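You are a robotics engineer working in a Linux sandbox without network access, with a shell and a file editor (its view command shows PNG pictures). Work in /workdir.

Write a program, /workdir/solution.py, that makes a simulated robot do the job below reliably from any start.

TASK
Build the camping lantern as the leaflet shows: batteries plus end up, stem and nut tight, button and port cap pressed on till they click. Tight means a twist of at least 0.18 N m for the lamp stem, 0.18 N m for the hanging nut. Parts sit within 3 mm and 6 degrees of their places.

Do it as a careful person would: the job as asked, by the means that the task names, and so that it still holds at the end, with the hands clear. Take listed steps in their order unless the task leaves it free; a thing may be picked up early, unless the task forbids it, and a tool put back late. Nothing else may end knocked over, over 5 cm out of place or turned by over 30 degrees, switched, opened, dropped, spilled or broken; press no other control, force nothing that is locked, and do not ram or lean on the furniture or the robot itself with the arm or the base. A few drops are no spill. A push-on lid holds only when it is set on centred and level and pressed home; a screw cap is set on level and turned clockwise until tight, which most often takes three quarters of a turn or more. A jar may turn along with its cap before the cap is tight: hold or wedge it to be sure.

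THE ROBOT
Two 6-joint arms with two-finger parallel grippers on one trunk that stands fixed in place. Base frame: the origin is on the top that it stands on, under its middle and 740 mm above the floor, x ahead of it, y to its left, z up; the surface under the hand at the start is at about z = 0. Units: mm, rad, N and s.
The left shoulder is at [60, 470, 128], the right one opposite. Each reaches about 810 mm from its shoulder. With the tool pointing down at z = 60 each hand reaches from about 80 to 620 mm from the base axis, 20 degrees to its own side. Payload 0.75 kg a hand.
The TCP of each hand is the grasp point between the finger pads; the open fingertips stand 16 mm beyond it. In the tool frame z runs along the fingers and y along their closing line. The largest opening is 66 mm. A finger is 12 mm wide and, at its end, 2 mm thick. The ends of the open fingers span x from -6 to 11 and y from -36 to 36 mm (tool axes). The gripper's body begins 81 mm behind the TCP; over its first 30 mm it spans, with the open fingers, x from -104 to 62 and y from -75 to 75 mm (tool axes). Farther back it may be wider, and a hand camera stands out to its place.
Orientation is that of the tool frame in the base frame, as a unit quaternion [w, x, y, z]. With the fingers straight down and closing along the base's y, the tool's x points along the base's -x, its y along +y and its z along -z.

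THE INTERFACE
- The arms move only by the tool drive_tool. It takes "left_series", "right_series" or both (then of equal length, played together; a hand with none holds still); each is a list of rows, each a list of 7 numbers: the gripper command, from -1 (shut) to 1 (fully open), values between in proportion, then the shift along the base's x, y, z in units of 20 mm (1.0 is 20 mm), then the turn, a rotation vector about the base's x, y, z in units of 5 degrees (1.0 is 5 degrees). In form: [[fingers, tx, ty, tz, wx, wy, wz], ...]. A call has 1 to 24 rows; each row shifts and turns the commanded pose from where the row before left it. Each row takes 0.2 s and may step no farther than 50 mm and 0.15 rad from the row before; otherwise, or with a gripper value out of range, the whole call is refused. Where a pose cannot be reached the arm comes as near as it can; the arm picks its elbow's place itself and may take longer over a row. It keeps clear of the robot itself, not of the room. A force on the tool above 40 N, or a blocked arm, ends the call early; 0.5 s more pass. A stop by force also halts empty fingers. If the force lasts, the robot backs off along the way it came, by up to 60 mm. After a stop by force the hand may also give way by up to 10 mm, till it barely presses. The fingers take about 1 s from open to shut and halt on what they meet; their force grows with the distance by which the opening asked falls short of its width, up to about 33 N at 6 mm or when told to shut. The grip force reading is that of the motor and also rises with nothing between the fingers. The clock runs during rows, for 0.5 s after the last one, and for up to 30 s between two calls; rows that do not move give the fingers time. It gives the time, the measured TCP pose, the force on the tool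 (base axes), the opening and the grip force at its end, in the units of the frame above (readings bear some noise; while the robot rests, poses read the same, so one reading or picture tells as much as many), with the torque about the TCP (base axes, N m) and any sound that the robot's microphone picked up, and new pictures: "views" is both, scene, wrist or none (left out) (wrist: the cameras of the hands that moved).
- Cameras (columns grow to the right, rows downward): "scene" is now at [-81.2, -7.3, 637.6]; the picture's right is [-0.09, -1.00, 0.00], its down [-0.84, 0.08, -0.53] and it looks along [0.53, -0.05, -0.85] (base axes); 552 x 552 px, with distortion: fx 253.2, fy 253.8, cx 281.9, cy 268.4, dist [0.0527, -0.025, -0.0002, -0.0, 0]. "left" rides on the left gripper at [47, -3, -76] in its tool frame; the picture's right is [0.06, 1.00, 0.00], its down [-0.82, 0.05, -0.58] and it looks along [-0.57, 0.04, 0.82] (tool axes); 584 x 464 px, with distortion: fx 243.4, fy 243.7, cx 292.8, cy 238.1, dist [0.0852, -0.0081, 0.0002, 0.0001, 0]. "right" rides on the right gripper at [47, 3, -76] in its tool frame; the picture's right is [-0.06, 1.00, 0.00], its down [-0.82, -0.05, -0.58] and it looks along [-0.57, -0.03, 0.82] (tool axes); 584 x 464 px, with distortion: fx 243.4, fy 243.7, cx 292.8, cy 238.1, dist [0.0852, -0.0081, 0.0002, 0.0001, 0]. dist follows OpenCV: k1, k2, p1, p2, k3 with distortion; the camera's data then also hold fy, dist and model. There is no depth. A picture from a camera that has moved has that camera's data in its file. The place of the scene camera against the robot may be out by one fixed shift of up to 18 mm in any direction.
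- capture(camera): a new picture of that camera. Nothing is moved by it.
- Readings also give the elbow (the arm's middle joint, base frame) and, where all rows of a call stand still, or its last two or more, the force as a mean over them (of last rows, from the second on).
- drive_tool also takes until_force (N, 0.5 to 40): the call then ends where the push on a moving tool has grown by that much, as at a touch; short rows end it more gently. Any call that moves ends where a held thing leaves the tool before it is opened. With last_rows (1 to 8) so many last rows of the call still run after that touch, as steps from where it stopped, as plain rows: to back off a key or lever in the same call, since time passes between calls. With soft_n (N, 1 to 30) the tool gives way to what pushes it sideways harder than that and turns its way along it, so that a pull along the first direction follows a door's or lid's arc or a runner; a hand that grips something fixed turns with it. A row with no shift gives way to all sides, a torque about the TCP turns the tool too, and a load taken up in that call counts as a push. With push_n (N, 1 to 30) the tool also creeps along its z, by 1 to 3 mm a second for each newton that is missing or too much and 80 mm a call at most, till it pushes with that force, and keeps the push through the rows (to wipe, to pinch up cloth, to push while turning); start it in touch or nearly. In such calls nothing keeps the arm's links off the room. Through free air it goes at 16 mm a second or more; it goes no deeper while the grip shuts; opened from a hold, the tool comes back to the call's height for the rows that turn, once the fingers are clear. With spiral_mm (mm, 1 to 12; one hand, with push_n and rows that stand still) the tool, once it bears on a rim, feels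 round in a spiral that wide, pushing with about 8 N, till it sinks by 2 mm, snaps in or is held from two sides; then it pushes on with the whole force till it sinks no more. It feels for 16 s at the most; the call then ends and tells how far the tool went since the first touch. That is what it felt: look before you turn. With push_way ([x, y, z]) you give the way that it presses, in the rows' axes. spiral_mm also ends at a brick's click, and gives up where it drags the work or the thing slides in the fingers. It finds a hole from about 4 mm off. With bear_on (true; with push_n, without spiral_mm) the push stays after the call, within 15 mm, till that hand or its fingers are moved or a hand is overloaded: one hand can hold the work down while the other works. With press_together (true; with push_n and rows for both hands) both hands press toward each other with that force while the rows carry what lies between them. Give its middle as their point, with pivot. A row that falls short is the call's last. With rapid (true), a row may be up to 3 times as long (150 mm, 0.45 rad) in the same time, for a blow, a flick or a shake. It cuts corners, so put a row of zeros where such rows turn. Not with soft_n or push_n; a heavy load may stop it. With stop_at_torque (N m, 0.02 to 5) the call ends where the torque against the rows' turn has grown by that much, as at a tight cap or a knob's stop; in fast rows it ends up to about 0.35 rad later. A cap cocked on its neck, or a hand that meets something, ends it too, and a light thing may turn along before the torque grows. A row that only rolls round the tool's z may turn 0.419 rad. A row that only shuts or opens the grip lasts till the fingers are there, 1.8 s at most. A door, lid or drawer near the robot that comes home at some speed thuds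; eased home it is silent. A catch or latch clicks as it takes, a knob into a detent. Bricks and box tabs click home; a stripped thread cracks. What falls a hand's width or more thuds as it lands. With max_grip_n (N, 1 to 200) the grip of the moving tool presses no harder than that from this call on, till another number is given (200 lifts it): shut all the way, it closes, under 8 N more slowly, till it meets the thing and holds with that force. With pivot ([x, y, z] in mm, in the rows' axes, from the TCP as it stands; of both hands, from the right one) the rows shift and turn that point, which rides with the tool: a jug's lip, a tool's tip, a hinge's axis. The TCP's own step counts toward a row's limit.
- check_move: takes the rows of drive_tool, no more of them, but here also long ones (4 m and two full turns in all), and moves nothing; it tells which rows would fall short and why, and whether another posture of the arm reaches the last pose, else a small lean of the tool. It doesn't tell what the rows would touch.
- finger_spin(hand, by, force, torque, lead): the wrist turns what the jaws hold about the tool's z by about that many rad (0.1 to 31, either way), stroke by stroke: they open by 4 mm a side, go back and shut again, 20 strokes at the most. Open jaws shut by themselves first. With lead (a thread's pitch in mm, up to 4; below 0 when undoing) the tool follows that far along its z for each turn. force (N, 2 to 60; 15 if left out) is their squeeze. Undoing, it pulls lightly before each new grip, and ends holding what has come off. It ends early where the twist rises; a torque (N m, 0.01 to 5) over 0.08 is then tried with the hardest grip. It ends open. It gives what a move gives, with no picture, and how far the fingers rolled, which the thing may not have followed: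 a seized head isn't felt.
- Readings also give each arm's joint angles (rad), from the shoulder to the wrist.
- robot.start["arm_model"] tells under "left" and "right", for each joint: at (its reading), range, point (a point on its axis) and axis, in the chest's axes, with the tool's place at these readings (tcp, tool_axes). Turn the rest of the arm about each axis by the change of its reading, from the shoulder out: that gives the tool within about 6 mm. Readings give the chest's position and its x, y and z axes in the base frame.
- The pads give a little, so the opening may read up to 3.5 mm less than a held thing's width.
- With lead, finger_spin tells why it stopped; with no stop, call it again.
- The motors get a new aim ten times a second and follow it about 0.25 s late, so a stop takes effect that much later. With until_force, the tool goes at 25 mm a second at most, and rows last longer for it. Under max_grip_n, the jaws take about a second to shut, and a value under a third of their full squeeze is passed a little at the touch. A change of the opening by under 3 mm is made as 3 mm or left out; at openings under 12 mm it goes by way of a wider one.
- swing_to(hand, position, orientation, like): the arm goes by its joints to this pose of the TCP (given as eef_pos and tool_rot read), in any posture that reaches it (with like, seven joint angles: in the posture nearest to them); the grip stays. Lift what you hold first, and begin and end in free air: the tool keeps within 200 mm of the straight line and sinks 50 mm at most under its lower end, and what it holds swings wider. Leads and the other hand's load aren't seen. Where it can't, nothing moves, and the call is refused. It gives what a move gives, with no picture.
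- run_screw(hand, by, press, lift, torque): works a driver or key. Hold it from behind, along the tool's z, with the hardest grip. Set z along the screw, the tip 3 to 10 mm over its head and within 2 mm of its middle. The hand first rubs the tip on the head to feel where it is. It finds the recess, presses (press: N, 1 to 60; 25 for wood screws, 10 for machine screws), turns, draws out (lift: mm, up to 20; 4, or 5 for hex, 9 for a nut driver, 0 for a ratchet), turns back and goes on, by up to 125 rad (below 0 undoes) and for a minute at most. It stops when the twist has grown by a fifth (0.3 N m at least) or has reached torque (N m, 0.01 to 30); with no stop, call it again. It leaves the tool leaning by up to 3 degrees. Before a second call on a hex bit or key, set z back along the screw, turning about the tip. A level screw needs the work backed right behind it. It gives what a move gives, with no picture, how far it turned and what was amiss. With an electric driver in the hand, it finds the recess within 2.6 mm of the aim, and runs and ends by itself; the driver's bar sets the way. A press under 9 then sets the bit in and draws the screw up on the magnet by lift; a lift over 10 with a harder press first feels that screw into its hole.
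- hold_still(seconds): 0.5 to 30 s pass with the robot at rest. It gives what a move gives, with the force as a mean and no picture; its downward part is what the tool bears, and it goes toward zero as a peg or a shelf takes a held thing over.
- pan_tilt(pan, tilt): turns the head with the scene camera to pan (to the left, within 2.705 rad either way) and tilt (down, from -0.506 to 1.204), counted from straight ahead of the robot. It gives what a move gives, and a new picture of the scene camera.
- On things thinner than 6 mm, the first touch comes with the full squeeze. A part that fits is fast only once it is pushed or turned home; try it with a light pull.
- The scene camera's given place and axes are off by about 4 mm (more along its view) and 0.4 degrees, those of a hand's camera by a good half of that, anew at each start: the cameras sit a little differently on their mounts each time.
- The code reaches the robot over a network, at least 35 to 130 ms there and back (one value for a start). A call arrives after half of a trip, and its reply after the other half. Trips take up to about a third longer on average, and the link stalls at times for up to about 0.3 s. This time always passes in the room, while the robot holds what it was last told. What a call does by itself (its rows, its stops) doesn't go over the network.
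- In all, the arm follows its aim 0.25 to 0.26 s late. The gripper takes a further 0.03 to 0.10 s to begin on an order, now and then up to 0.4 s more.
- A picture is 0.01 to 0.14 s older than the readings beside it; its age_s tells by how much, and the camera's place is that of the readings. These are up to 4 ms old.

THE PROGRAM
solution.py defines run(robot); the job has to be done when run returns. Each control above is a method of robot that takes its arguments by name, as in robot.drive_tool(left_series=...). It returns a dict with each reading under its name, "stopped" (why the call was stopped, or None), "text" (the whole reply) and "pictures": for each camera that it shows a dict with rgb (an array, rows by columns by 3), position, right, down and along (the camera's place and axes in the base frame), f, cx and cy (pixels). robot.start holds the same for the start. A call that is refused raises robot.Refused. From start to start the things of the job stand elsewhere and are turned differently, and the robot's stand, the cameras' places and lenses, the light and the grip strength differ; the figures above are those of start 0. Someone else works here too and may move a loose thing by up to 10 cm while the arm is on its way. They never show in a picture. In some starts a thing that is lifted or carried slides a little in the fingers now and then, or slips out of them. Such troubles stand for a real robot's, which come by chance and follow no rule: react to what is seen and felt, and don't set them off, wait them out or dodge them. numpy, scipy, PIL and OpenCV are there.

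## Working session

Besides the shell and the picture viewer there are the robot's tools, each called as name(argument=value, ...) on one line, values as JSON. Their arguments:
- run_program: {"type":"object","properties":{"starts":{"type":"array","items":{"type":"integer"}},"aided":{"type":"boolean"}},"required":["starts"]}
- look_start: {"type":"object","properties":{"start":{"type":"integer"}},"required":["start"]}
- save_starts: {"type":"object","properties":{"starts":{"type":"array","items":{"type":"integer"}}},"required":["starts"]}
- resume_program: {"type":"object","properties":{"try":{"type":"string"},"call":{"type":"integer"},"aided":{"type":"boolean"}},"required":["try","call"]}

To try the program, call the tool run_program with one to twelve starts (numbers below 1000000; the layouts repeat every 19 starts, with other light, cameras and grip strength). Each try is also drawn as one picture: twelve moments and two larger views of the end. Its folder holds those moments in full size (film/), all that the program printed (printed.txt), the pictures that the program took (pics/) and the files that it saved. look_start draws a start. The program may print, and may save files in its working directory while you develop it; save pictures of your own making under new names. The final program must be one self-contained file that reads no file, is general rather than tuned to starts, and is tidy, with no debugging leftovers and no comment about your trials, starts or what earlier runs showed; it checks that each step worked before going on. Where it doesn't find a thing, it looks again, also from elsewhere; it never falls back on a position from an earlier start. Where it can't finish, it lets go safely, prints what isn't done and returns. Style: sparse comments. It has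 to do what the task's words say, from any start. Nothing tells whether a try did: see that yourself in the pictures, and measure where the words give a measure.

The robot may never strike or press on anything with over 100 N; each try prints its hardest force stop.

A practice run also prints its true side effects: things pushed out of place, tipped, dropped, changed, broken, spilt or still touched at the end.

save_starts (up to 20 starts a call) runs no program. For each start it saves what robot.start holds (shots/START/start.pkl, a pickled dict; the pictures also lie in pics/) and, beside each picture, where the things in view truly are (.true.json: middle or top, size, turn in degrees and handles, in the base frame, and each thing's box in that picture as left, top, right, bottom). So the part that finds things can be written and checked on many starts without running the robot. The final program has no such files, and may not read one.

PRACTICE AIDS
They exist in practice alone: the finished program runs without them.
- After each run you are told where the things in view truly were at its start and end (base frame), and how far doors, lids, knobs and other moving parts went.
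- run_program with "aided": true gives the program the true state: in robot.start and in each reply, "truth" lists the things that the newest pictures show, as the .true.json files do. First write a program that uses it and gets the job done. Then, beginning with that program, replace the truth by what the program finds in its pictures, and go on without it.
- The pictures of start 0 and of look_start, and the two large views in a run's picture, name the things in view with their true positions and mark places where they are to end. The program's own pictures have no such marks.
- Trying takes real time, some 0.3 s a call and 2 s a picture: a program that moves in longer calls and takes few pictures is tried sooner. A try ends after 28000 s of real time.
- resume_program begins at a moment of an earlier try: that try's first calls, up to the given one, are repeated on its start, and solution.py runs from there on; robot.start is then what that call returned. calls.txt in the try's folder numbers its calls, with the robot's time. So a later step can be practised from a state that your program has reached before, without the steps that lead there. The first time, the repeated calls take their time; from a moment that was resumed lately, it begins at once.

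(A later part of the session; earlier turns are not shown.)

View /workdir/v/all0.png

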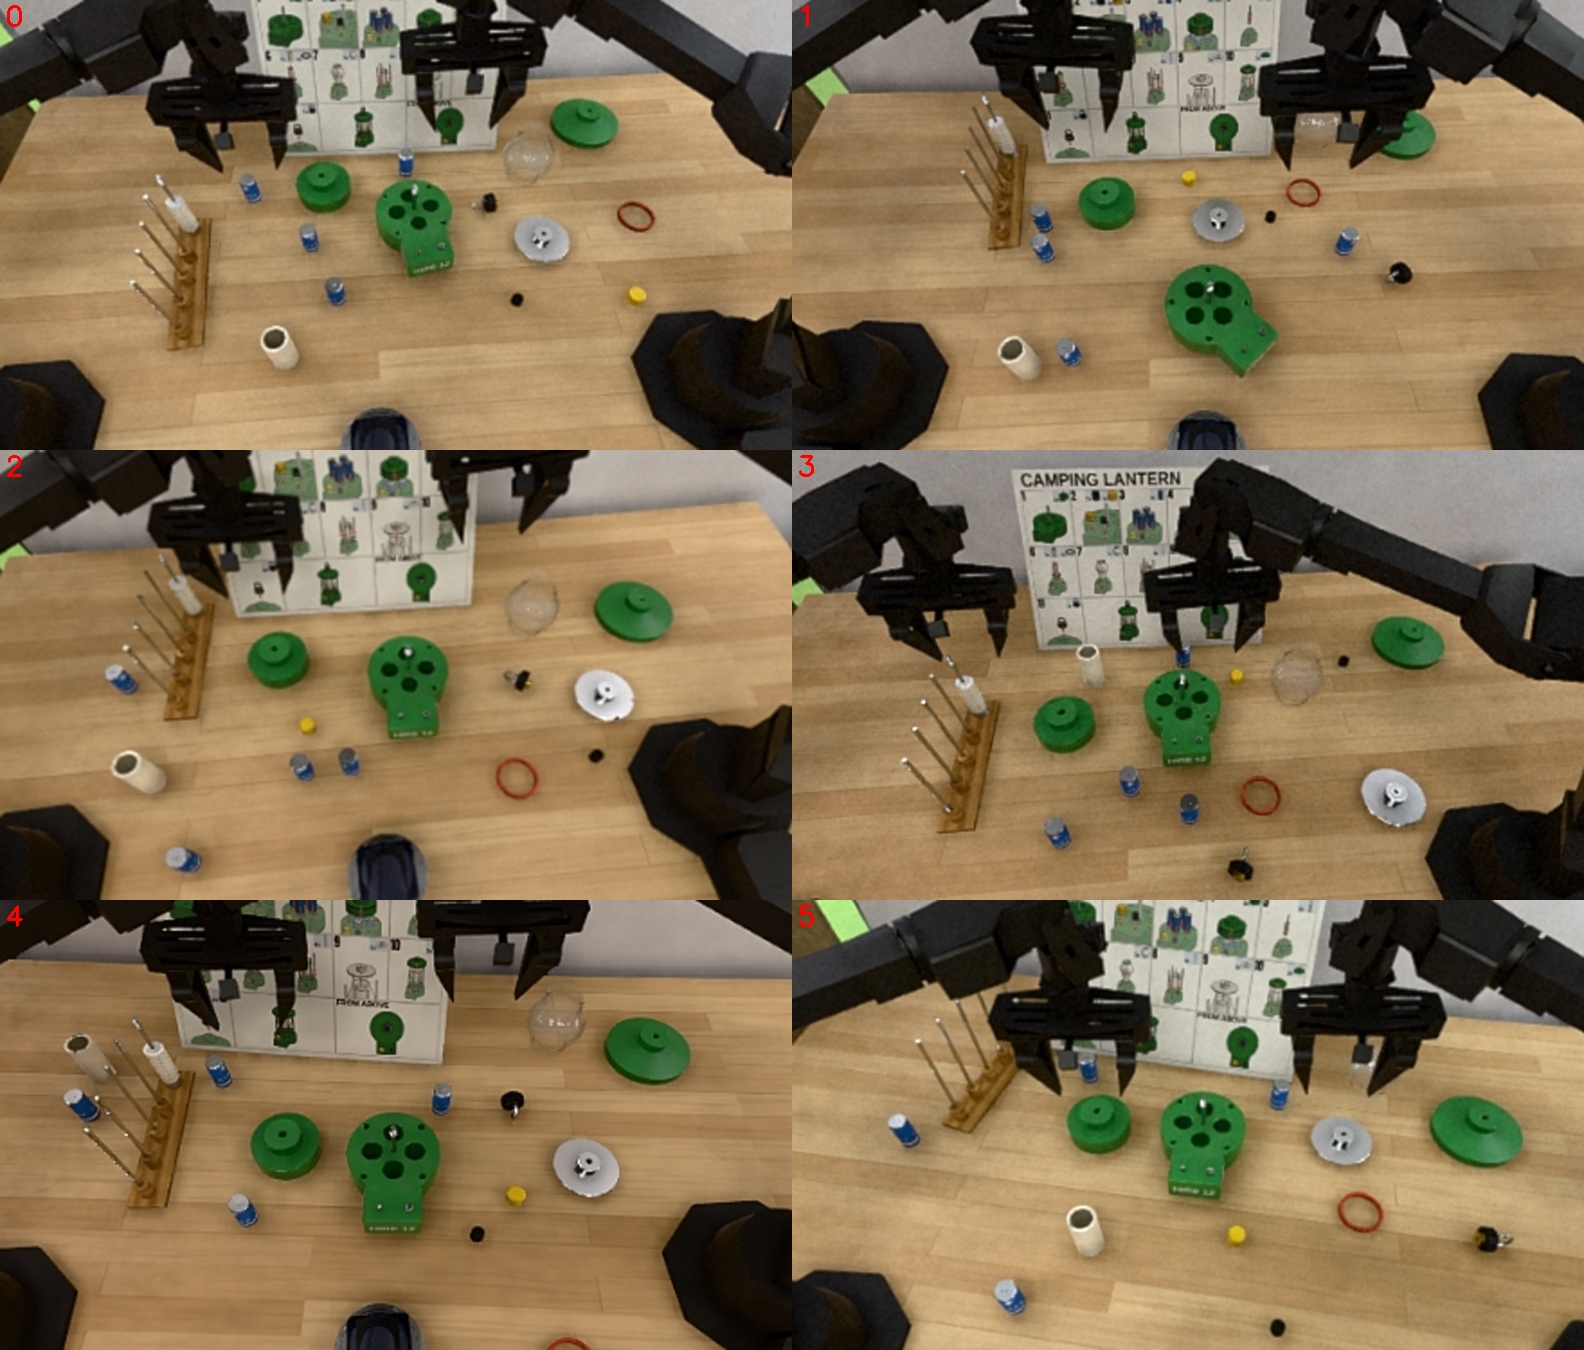

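View /workdir/v/all1.png

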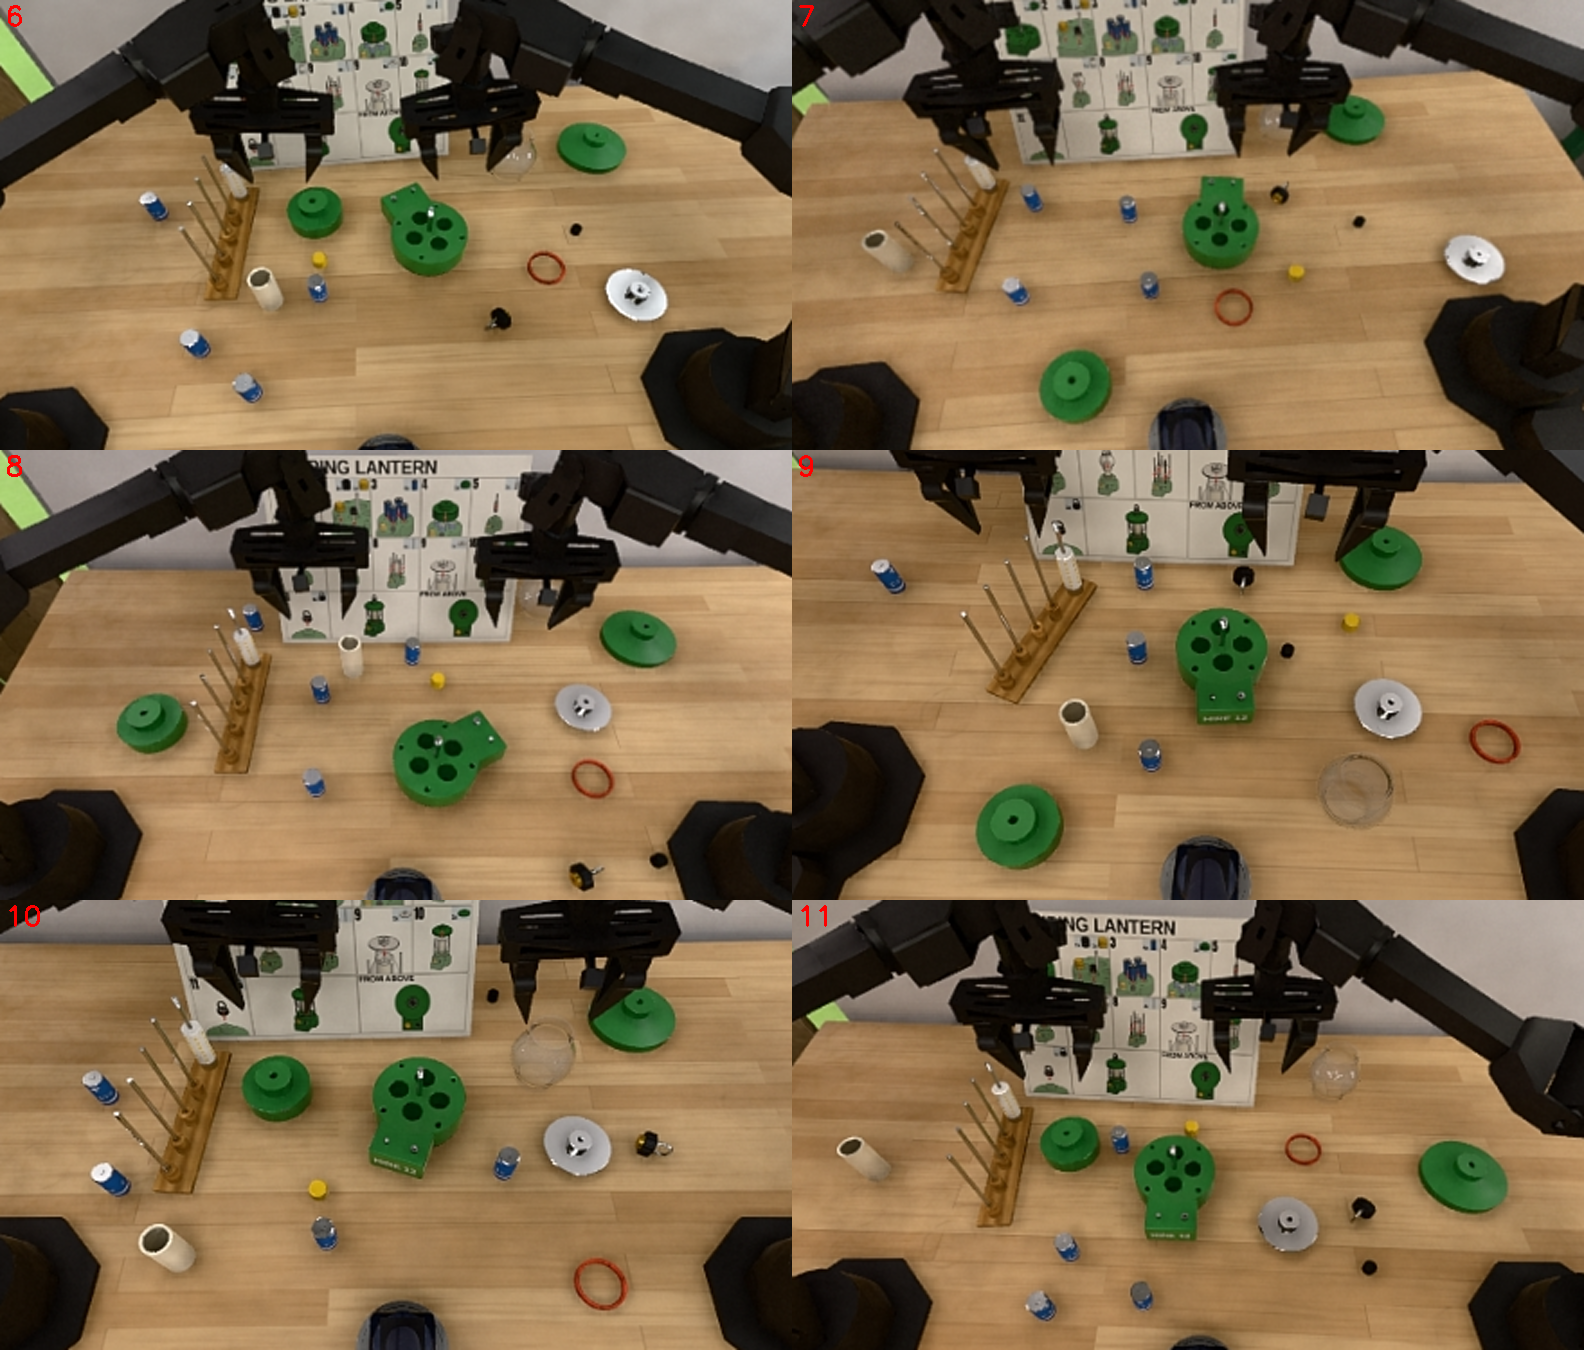

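View /workdir/v/all2.png

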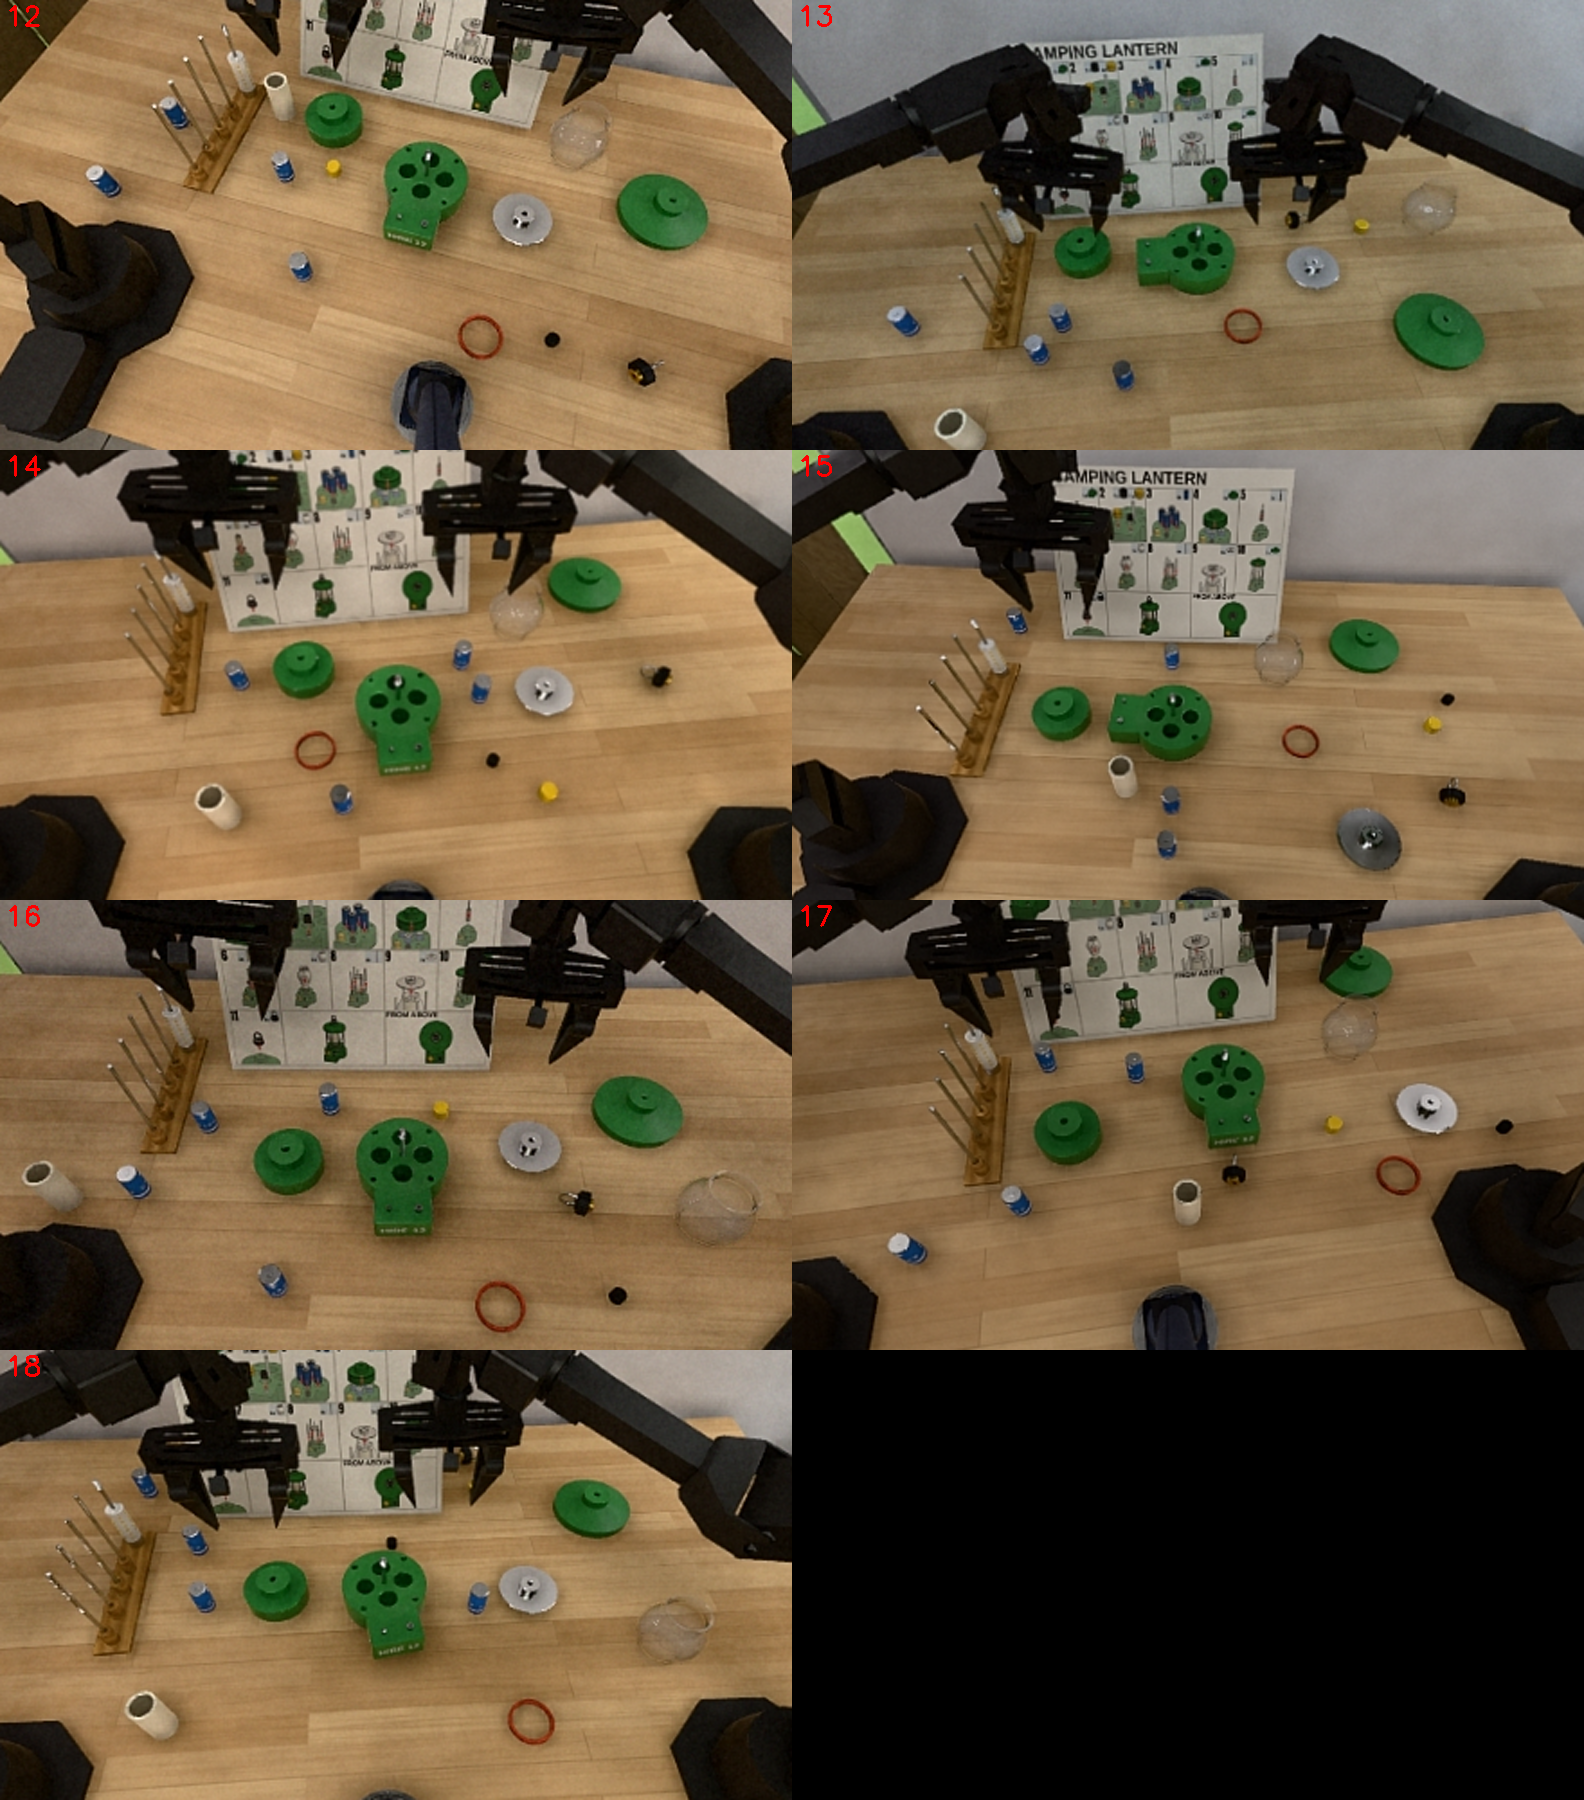

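```bash
cd /workdir; cat > solution.py <<'E'
import numpy as np, os, sys, time
from scipy.spatial.transform import Rotation as Rot
def q2R(q): return Rot.from_quat([q[1],q[2],q[3],q[0]]).as_matrix()
DOWN=np.diag([-1.,1,-1])
def run(robot):
    print(os.getcwd(), sys.path, os.listdir('.'), [a for a in dir(robot) if not a.startswith('_')])
    st=robot.start
    cmd={h:[np.array(st[h+'_eef_pos']),q2R(st[h+'_tool_rot'])] for h in('left','right')}
    def go(h,p,R,g=1,step=25,views='wrist',**k):
        p=np.array(p,float)
        d=p-cmd[h][0]; w=Rot.from_matrix(R@cmd[h][1].T).as_rotvec()
        n=int(max(1,np.ceil(np.linalg.norm(d)/step),np.ceil(np.linalg.norm(w)/0.12)))
        rows=[[g,*(d/n/20),*(np.degrees(w)/n/5)]]*n
        t0=time.time()
        r=robot.drive_tool(**{h+'_series':[list(map(float,x)) for x in rows]},views=views,**k)
        cmd[h]=[p,R]
        e=Rot.from_matrix(q2R(r[h+'_tool_rot'])@R.T).as_rotvec()
        print(h,p,'err',np.round(np.array(r[h+'_eef_pos'])-p,1),np.round(np.degrees(e),1),r['stopped'],r[h+'_ft_force'],r['t'],round(time.time()-t0,2))
        return r
    Ry=lambda a:Rot.from_euler('y',a,degrees=True).as_matrix()
    r=go('right',[330,-330,260],DOWN,views='none')
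    print(r['text'])
    for y in (140,40,-60,-140):
        r=go('left',[490,y,270],Ry(-40)@DOWN)
    for y in (-140,-60,40,140):
        r=go('left',[470,y,170],Ry(-35)@DOWN)
    print(r['text'])
    r=go('left',[400,100,230],Ry(-35)@DOWN)
    r=go('left',[300,300,300],DOWN,views='both')
    r=robot.hold_still(seconds=1)
    print(r['text'])
    r=go('left',[300,300,300],DOWN,views='none')
    r=go('left',[300,300,300],DOWN,views='none')
    print(robot.check_move(left_series=[[1,20,0,0,0,0,0]]))
    r=robot.capture(camera='scene'); print(r.keys(), r['text'])
E
```

```text
(no output)
```

run_program(starts=[0])

```text
start 0: the program ran to its end; ended at 21 s after 16 calls; force stops 0; side effects: none; picture: runs/003_start0/film.png
truly, at the start (base frame, mm): lantern base middle [345.0, -82.0, 50.0], turned -79.0 degrees; large battery middle [230.0, 55.0, 25.0], turned -58.0 degrees; guard rod middle [188.0, 276.0, 88.0], turned -85.0 degrees; large battery middle [482.0, -76.0, 25.0], turned 81.0 degrees; guard rod middle [230.0, 280.0, 88.0], turned -85.0 degrees; large battery middle [442.0, 200.0, 25.0], turned 167.0 degrees; guard rod middle [273.0, 283.0, 88.0], turned -85.0 degrees; large battery middle [331.0, 96.0, 25.0], turned -145.0 degrees; guard rod middle [316.0, 287.0, 88.0], turned -85.0 degrees; battery cover middle [446.0, 74.0, 23.0], turned -88.0 degrees; diffuser tube middle [142.0, 130.0, 37.0], turned -80.0 degrees; globe seal middle [345.0, -464.0, 4.0], turned 83.0 degrees; lantern globe middle [455.0, -290.0, 50.0], turned -91.0 degrees; reflector disc middle [309.0, -289.0, 12.0], turned -91.0 degrees; lantern hood middle [575.0, -440.0, 20.0], turned 113.0 degrees; lamp stem middle [372.0, 292.0, 76.0], turned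 -85.0 degrees
truly, at the end (base frame, mm): lantern base middle [345.0, -82.0, 50.0], turned -79.0 degrees; large battery middle [230.0, 55.0, 25.0], turned -58.0 degrees; guard rod middle [188.0, 276.0, 88.0], turned -85.0 degrees; large battery middle [482.0, -76.0, 25.0], turned 81.0 degrees; guard rod middle [230.0, 280.0, 88.0], turned -85.0 degrees; large battery middle [442.0, 200.0, 25.0], turned 167.0 degrees; guard rod middle [273.0, 283.0, 88.0], turned -85.0 degrees; large battery middle [331.0, 96.0, 25.0], turned -145.0 degrees; guard rod middle [316.0, 287.0, 88.0], turned -85.0 degrees; battery cover middle [446.0, 74.0, 23.0], turned -88.0 degrees; diffuser tube middle [142.0, 130.0, 37.0], turned -80.0 degrees; globe seal middle [345.0, -464.0, 4.0], turned 83.0 degrees; lantern globe middle [455.0, -290.0, 50.0], turned -91.0 degrees; reflector disc middle [309.0, -289.0, 12.0], turned -91.0 degrees; lantern hood middle [575.0, -440.0, 20.0], turned 113.0 degrees; lamp stem middle [372.0, 292.0, 76.0], turned -85.0 degrees
170.] err [ 1.000e-01  1.746e+02 -3.900e+00] [ 0.1  0.7 -0.4] None [10.5, -5.8, 0.3] 13.3 1.43
t: 13.3
left_eef_pos: [470.1, 314.6, 166.1]
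left_tool_rot: [0.295, 0.004, 0.956, 0.0]
left_ft_force: [10.5, -5.8, 0.3]
left_torque: [0.24, 0.18, 0.07]
left_width: 66.1
left_finger_force: 0.1
left_joint angles: [0.48, -0.024, 0.0, 1.929, -0.394, 0.735, 0.698]
left_elbow: [106.0, 446.1, 428.9]
right_eef_pos: [330.5, -329.8, 261.4]
right_tool_rot: [-0.007, 0.002, 1.0, 0.002]
right_ft_force: [9.8, 5.7, 6.4]
right_torque: [-0.26, 0.26, -0.03]
right_width: 66.1
right_finger_force: 0.1
right_joint angles: [0.471, -0.169, 0.0, 1.649, 0.01, 1.674, 0.476]
right_elbow: [67.0, -466.1, 433.9]
left joints allow a turn about the tool's z of: [3.665, -2.269]
chest position: [0.3, -0.1, 128.0]
chest axes: [[1.0, 0.0, 0.0], [0.0, 1.0, 0.0], [0.0, 0.0, 1.0]]
head pan, tilt: [-0.093, 1.012]
left [400. 100. 230.] err [ -0.6 175.   -8. ] [ 0.3  0.9 -0.6] None [0.6, 0.5, -7.1] 14.9 1.34
left [300. 300. 300.] err [ -0.7 174.1   1.4] [-0.9  0.   0.2] None [-6.8, -0.7, -8.0] 17.5 2.3
t: 19.1
left_eef_pos: [299.0, 474.1, 301.6]
left_tool_rot: [0.0, -0.002, 1.0, -0.008]
left_ft_force: [-5.8, -1.0, -8.5]
left_mean force: [-6.19, -0.94, -8.34]
left_torque: [-0.01, -0.31, 0.05]
left_width: 66.1
left_finger_force: 0.1
left_joint angles: [-0.03, -0.367, 0.0, 1.696, 0.016, 1.815, -0.024]
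left_elbow: [7.9, 467.9, 429.1]
right_eef_pos: [330.5, -329.8, 261.4]
right_tool_rot: [-0.007, 0.002, 1.0, 0.002]
right_ft_force: [10.0, 6.0, 5.8]
right_mean force: [10.34, 5.93, 6.15]
right_torque: [-0.26, 0.28, -0.05]
right_width: 66.1
right_finger_force: 0.0
right_joint angles: [0.471, -0.169, 0.0, 1.649, 0.01, 1.674, 0.476]
right_elbow: [67.0, -466.1, 433.9]
chest position: [0.3, -0.1, 128.0]
chest axes: [[1.0, 0.0, 0.0], [0.0, 1.0, 0.0], [0.0, 0.0, 1.0]]
head pan, tilt: [-0.093, 1.012]
left [300. 300. 300.] err [ -1.  174.1   1.6] [-0.9  0.   0.2] None [-5.3, -0.3, -8.7] 19.9 0.44
left [300. 300. 300.] err [ -1.  174.1   1.6] [-0.9  0.   0.2] None [-6.0, -1.0, -8.0] 20.7 0.42
{'stopped': None, 'text': 'left hand would fall short: row 1 (row 1: joint 5 at its end (1 is at the shoulder); short by 163.0 mm and 0.0 rad; no clear posture reaches the last pose from here)', 'left hand would fall short': 'row 1 (row 1: joint 5 at its end (1 is at the shoulder); short by 163.0 mm and 0.0 rad; no clear posture reaches the last pose from here)', 'pictures': {}}
dict_keys(['stopped', 'text', 'taken', 'pictures']) taken
```

```bash
cd /workdir; cat runs/003_start0/printed.txt | head -70; cat runs/003_start0/calls.txt; ls -R runs/003_start0
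```

```text
right [ 330. -330.  260.] err [0.7 0.2 1.5] [ 0.2  0.7 -0.3] None [10.0, 5.6, 5.9] 2.4 1.41
t: 2.4
left_eef_pos: [321.2, 145.5, 223.3]
left_tool_rot: [-0.004, 0.003, 1.0, 0.005]
left_ft_force: [2.1, -0.8, 1.5]
left_torque: [0.03, 0.04, -0.03]
left_width: 66.1
left_finger_force: 0.1
left_joint angles: [0.894, 0.206, 0.0, 1.321, 0.0, 1.628, 0.887]
left_elbow: [134.9, 377.0, 409.9]
right_eef_pos: [330.7, -329.8, 261.5]
right_tool_rot: [-0.006, 0.003, 1.0, 0.002]
right_ft_force: [10.0, 5.6, 5.9]
right_torque: [-0.25, 0.26, -0.02]
right_width: 66.1
right_finger_force: 0.0
right_joint angles: [0.471, -0.169, 0.0, 1.648, 0.009, 1.674, 0.476]
right_elbow: [67.0, -466.1, 433.9]
right joints allow a turn about the tool's z of: [2.443, -3.491]
chest position: [0.3, -0.1, 128.0]
chest axes: [[1.0, 0.0, 0.0], [0.0, 1.0, 0.0], [0.0, 0.0, 1.0]]
head pan, tilt: [-0.093, 1.012]
left [490. 140. 270.] err [-2.8 -0.2 -2.8] [ 0.2  0.7 -0.6] None [-10.0, 9.2, -4.3] 4.5 2.08
left [490.  40. 270.] err [-0.3 -3.4 -4.3] [ 0.2  0.4 -0.9] None [-11.9, 15.5, -7.8] 6.0 1.31
left [490. -60. 270.] err [ 0.8 93.7 -4. ] [ 0.1  0.2 -0.6] None [-6.2, 9.7, -3.3] 6.7 1.17
left [ 490. -140.  270.] err [  0.4 172.2  -4.7] [-0.   0.2 -0.6] None [-4.2, 7.3, -2.1] 7.5 1.0
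left [ 470. -140.  170.] err [  1.3 175.  -17. ] [ 1.   0.4 -0.2] None [14.0, -21.5, 1.3] 9.1 1.52
left [470. -60. 170.] err [ -0.5 173.5 -12.1] [ 0.7  0.9 -0.3] None [11.2, -14.1, 1.1] 10.5 1.36
left [470.  40. 170.] err [  0.4 173.8  -6.5] [ 0.5  0.7 -0.3] None [9.6, -9.4, 1.4] 11.9 1.38
left [470. 140. 170.] err [ 1.000e-01  1.746e+02 -3.900e+00] [ 0.1  0.7 -0.4] None [10.5, -5.8, 0.3] 13.3 1.43
t: 13.3
left_eef_pos: [470.1, 314.6, 166.1]
left_tool_rot: [0.295, 0.004, 0.956, 0.0]
left_ft_force: [10.5, -5.8, 0.3]
left_torque: [0.24, 0.18, 0.07]
left_width: 66.1
left_finger_force: 0.1
left_joint angles: [0.48, -0.024, 0.0, 1.929, -0.394, 0.735, 0.698]
left_elbow: [106.0, 446.1, 428.9]
right_eef_pos: [330.5, -329.8, 261.4]
right_tool_rot: [-0.007, 0.002, 1.0, 0.002]
right_ft_force: [9.8, 5.7, 6.4]
right_torque: [-0.26, 0.26, -0.03]
right_width: 66.1
right_finger_force: 0.1
right_joint angles: [0.471, -0.169, 0.0, 1.649, 0.01, 1.674, 0.476]
right_elbow: [67.0, -466.1, 433.9]
left joints allow a turn about the tool's z of: [3.665, -2.269]
chest position: [0.3, -0.1, 128.0]
chest axes: [[1.0, 0.0, 0.0], [0.0, 1.0, 0.0], [0.0, 0.0, 1.0]]
head pan, tilt: [-0.093, 1.012]
left [400. 100. 230.] err [ -0.6 175.   -8. ] [ 0.3  0.9 -0.6] None [0.6, 0.5, -7.1] 14.9 1.34
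left [300. 300. 300.] err [ -0.7 174.1   1.4] [-0.9  0.   0.2] None [-6.8, -0.7, -8.0] 17.5 2.3
t: 19.1
left_eef_pos: [299.0, 474.1, 301.6]
left_tool_rot: [0.0, -0.002, 1.0, -0.008]
left_ft_force: [-5.8, -1.0, -8.5]
left_mean force: [-6.19, -0.94, -8.34]
left_torque: [-0.01, -0.31, 0.05]
left_width: 66.1
left_finger_force: 0.1
left_joint angles: [-0.03, -0.367, 0.0, 1.696, 0.016, 1.815, -0.024]
left_elbow: [7.9, 467.9, 429.1]
right_eef_pos: [330.5, -329.8, 261.4]
right_tool_rot: [-0.007, 0.002, 1.0, 0.002]
right_ft_force: [10.0, 6.0, 5.8]
right_mean force: [10.34, 5.93, 6.15]
right_torque: [-0.26, 0.28, -0.05]
right_width: 66.1
1 2.4 s drive_tool
2 4.5 s drive_tool
3 6.0 s drive_tool
4 6.7 s drive_tool
5 7.5 s drive_tool
6 9.1 s drive_tool
7 10.5 s drive_tool
8 11.9 s drive_tool
9 13.3 s drive_tool
10 14.9 s drive_tool
11 17.5 s drive_tool
12 19.1 s hold_still
13 19.9 s drive_tool
14 20.7 s drive_tool
15 20.8 s check_move
16 20.9 s capture
runs/003_start0:
calls.txt
film
film.png
pics
printed.txt
solution.py

runs/003_start0/film:
00_0s.png
01_0s.png
02_6s.png
03_6s.png
04_12s.png
05_12s.png
06_18s.png
07_18s.png
08_21s.png
09_21s.png
10_21s.png
11_21s.png

runs/003_start0/pics:
000_left.json
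000_left.png
000_right.json
000_right.png
000_scene.json
000_scene.png
002_left.json
002_left.png
003_left.json
003_left.png
005_left.json
005_left.png
006_left.json
006_left.png
007_left.json
007_left.png
008_left.json
008_left.png
009_left.json
009_left.png
011_left.json
011_left.png
012_left.json
012_left.png
013_left.json
013_left.png
013_scene.json
013_scene.png
018_scene.json
018_scene.png
```

View /workdir/runs/003_start0/film.png

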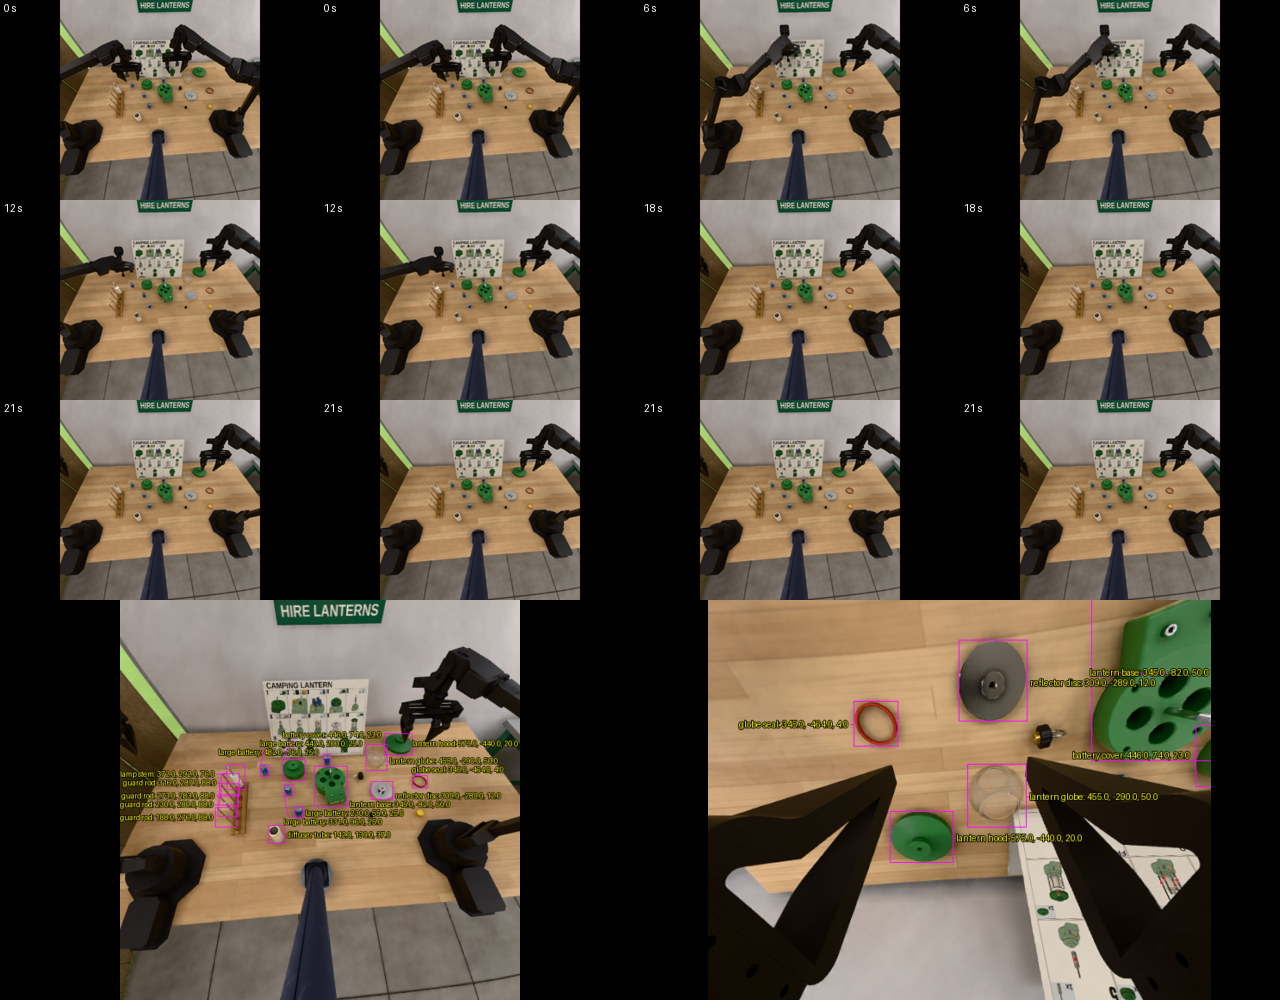

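```bash
cd /workdir; python3 -c "
import cv2,numpy as np
for n in ['002','003','006','007']:
    im=cv2.imread(f'runs/003_start0/pics/{n}_left.png')[::-1,::-1]
    cv2.imwrite(f'v/l{n}.png',cv2.resize(im,None,fx=2.5,fy=2.5,interpolation=cv2.INTER_CUBIC))
"
```

```text
(no output)
```

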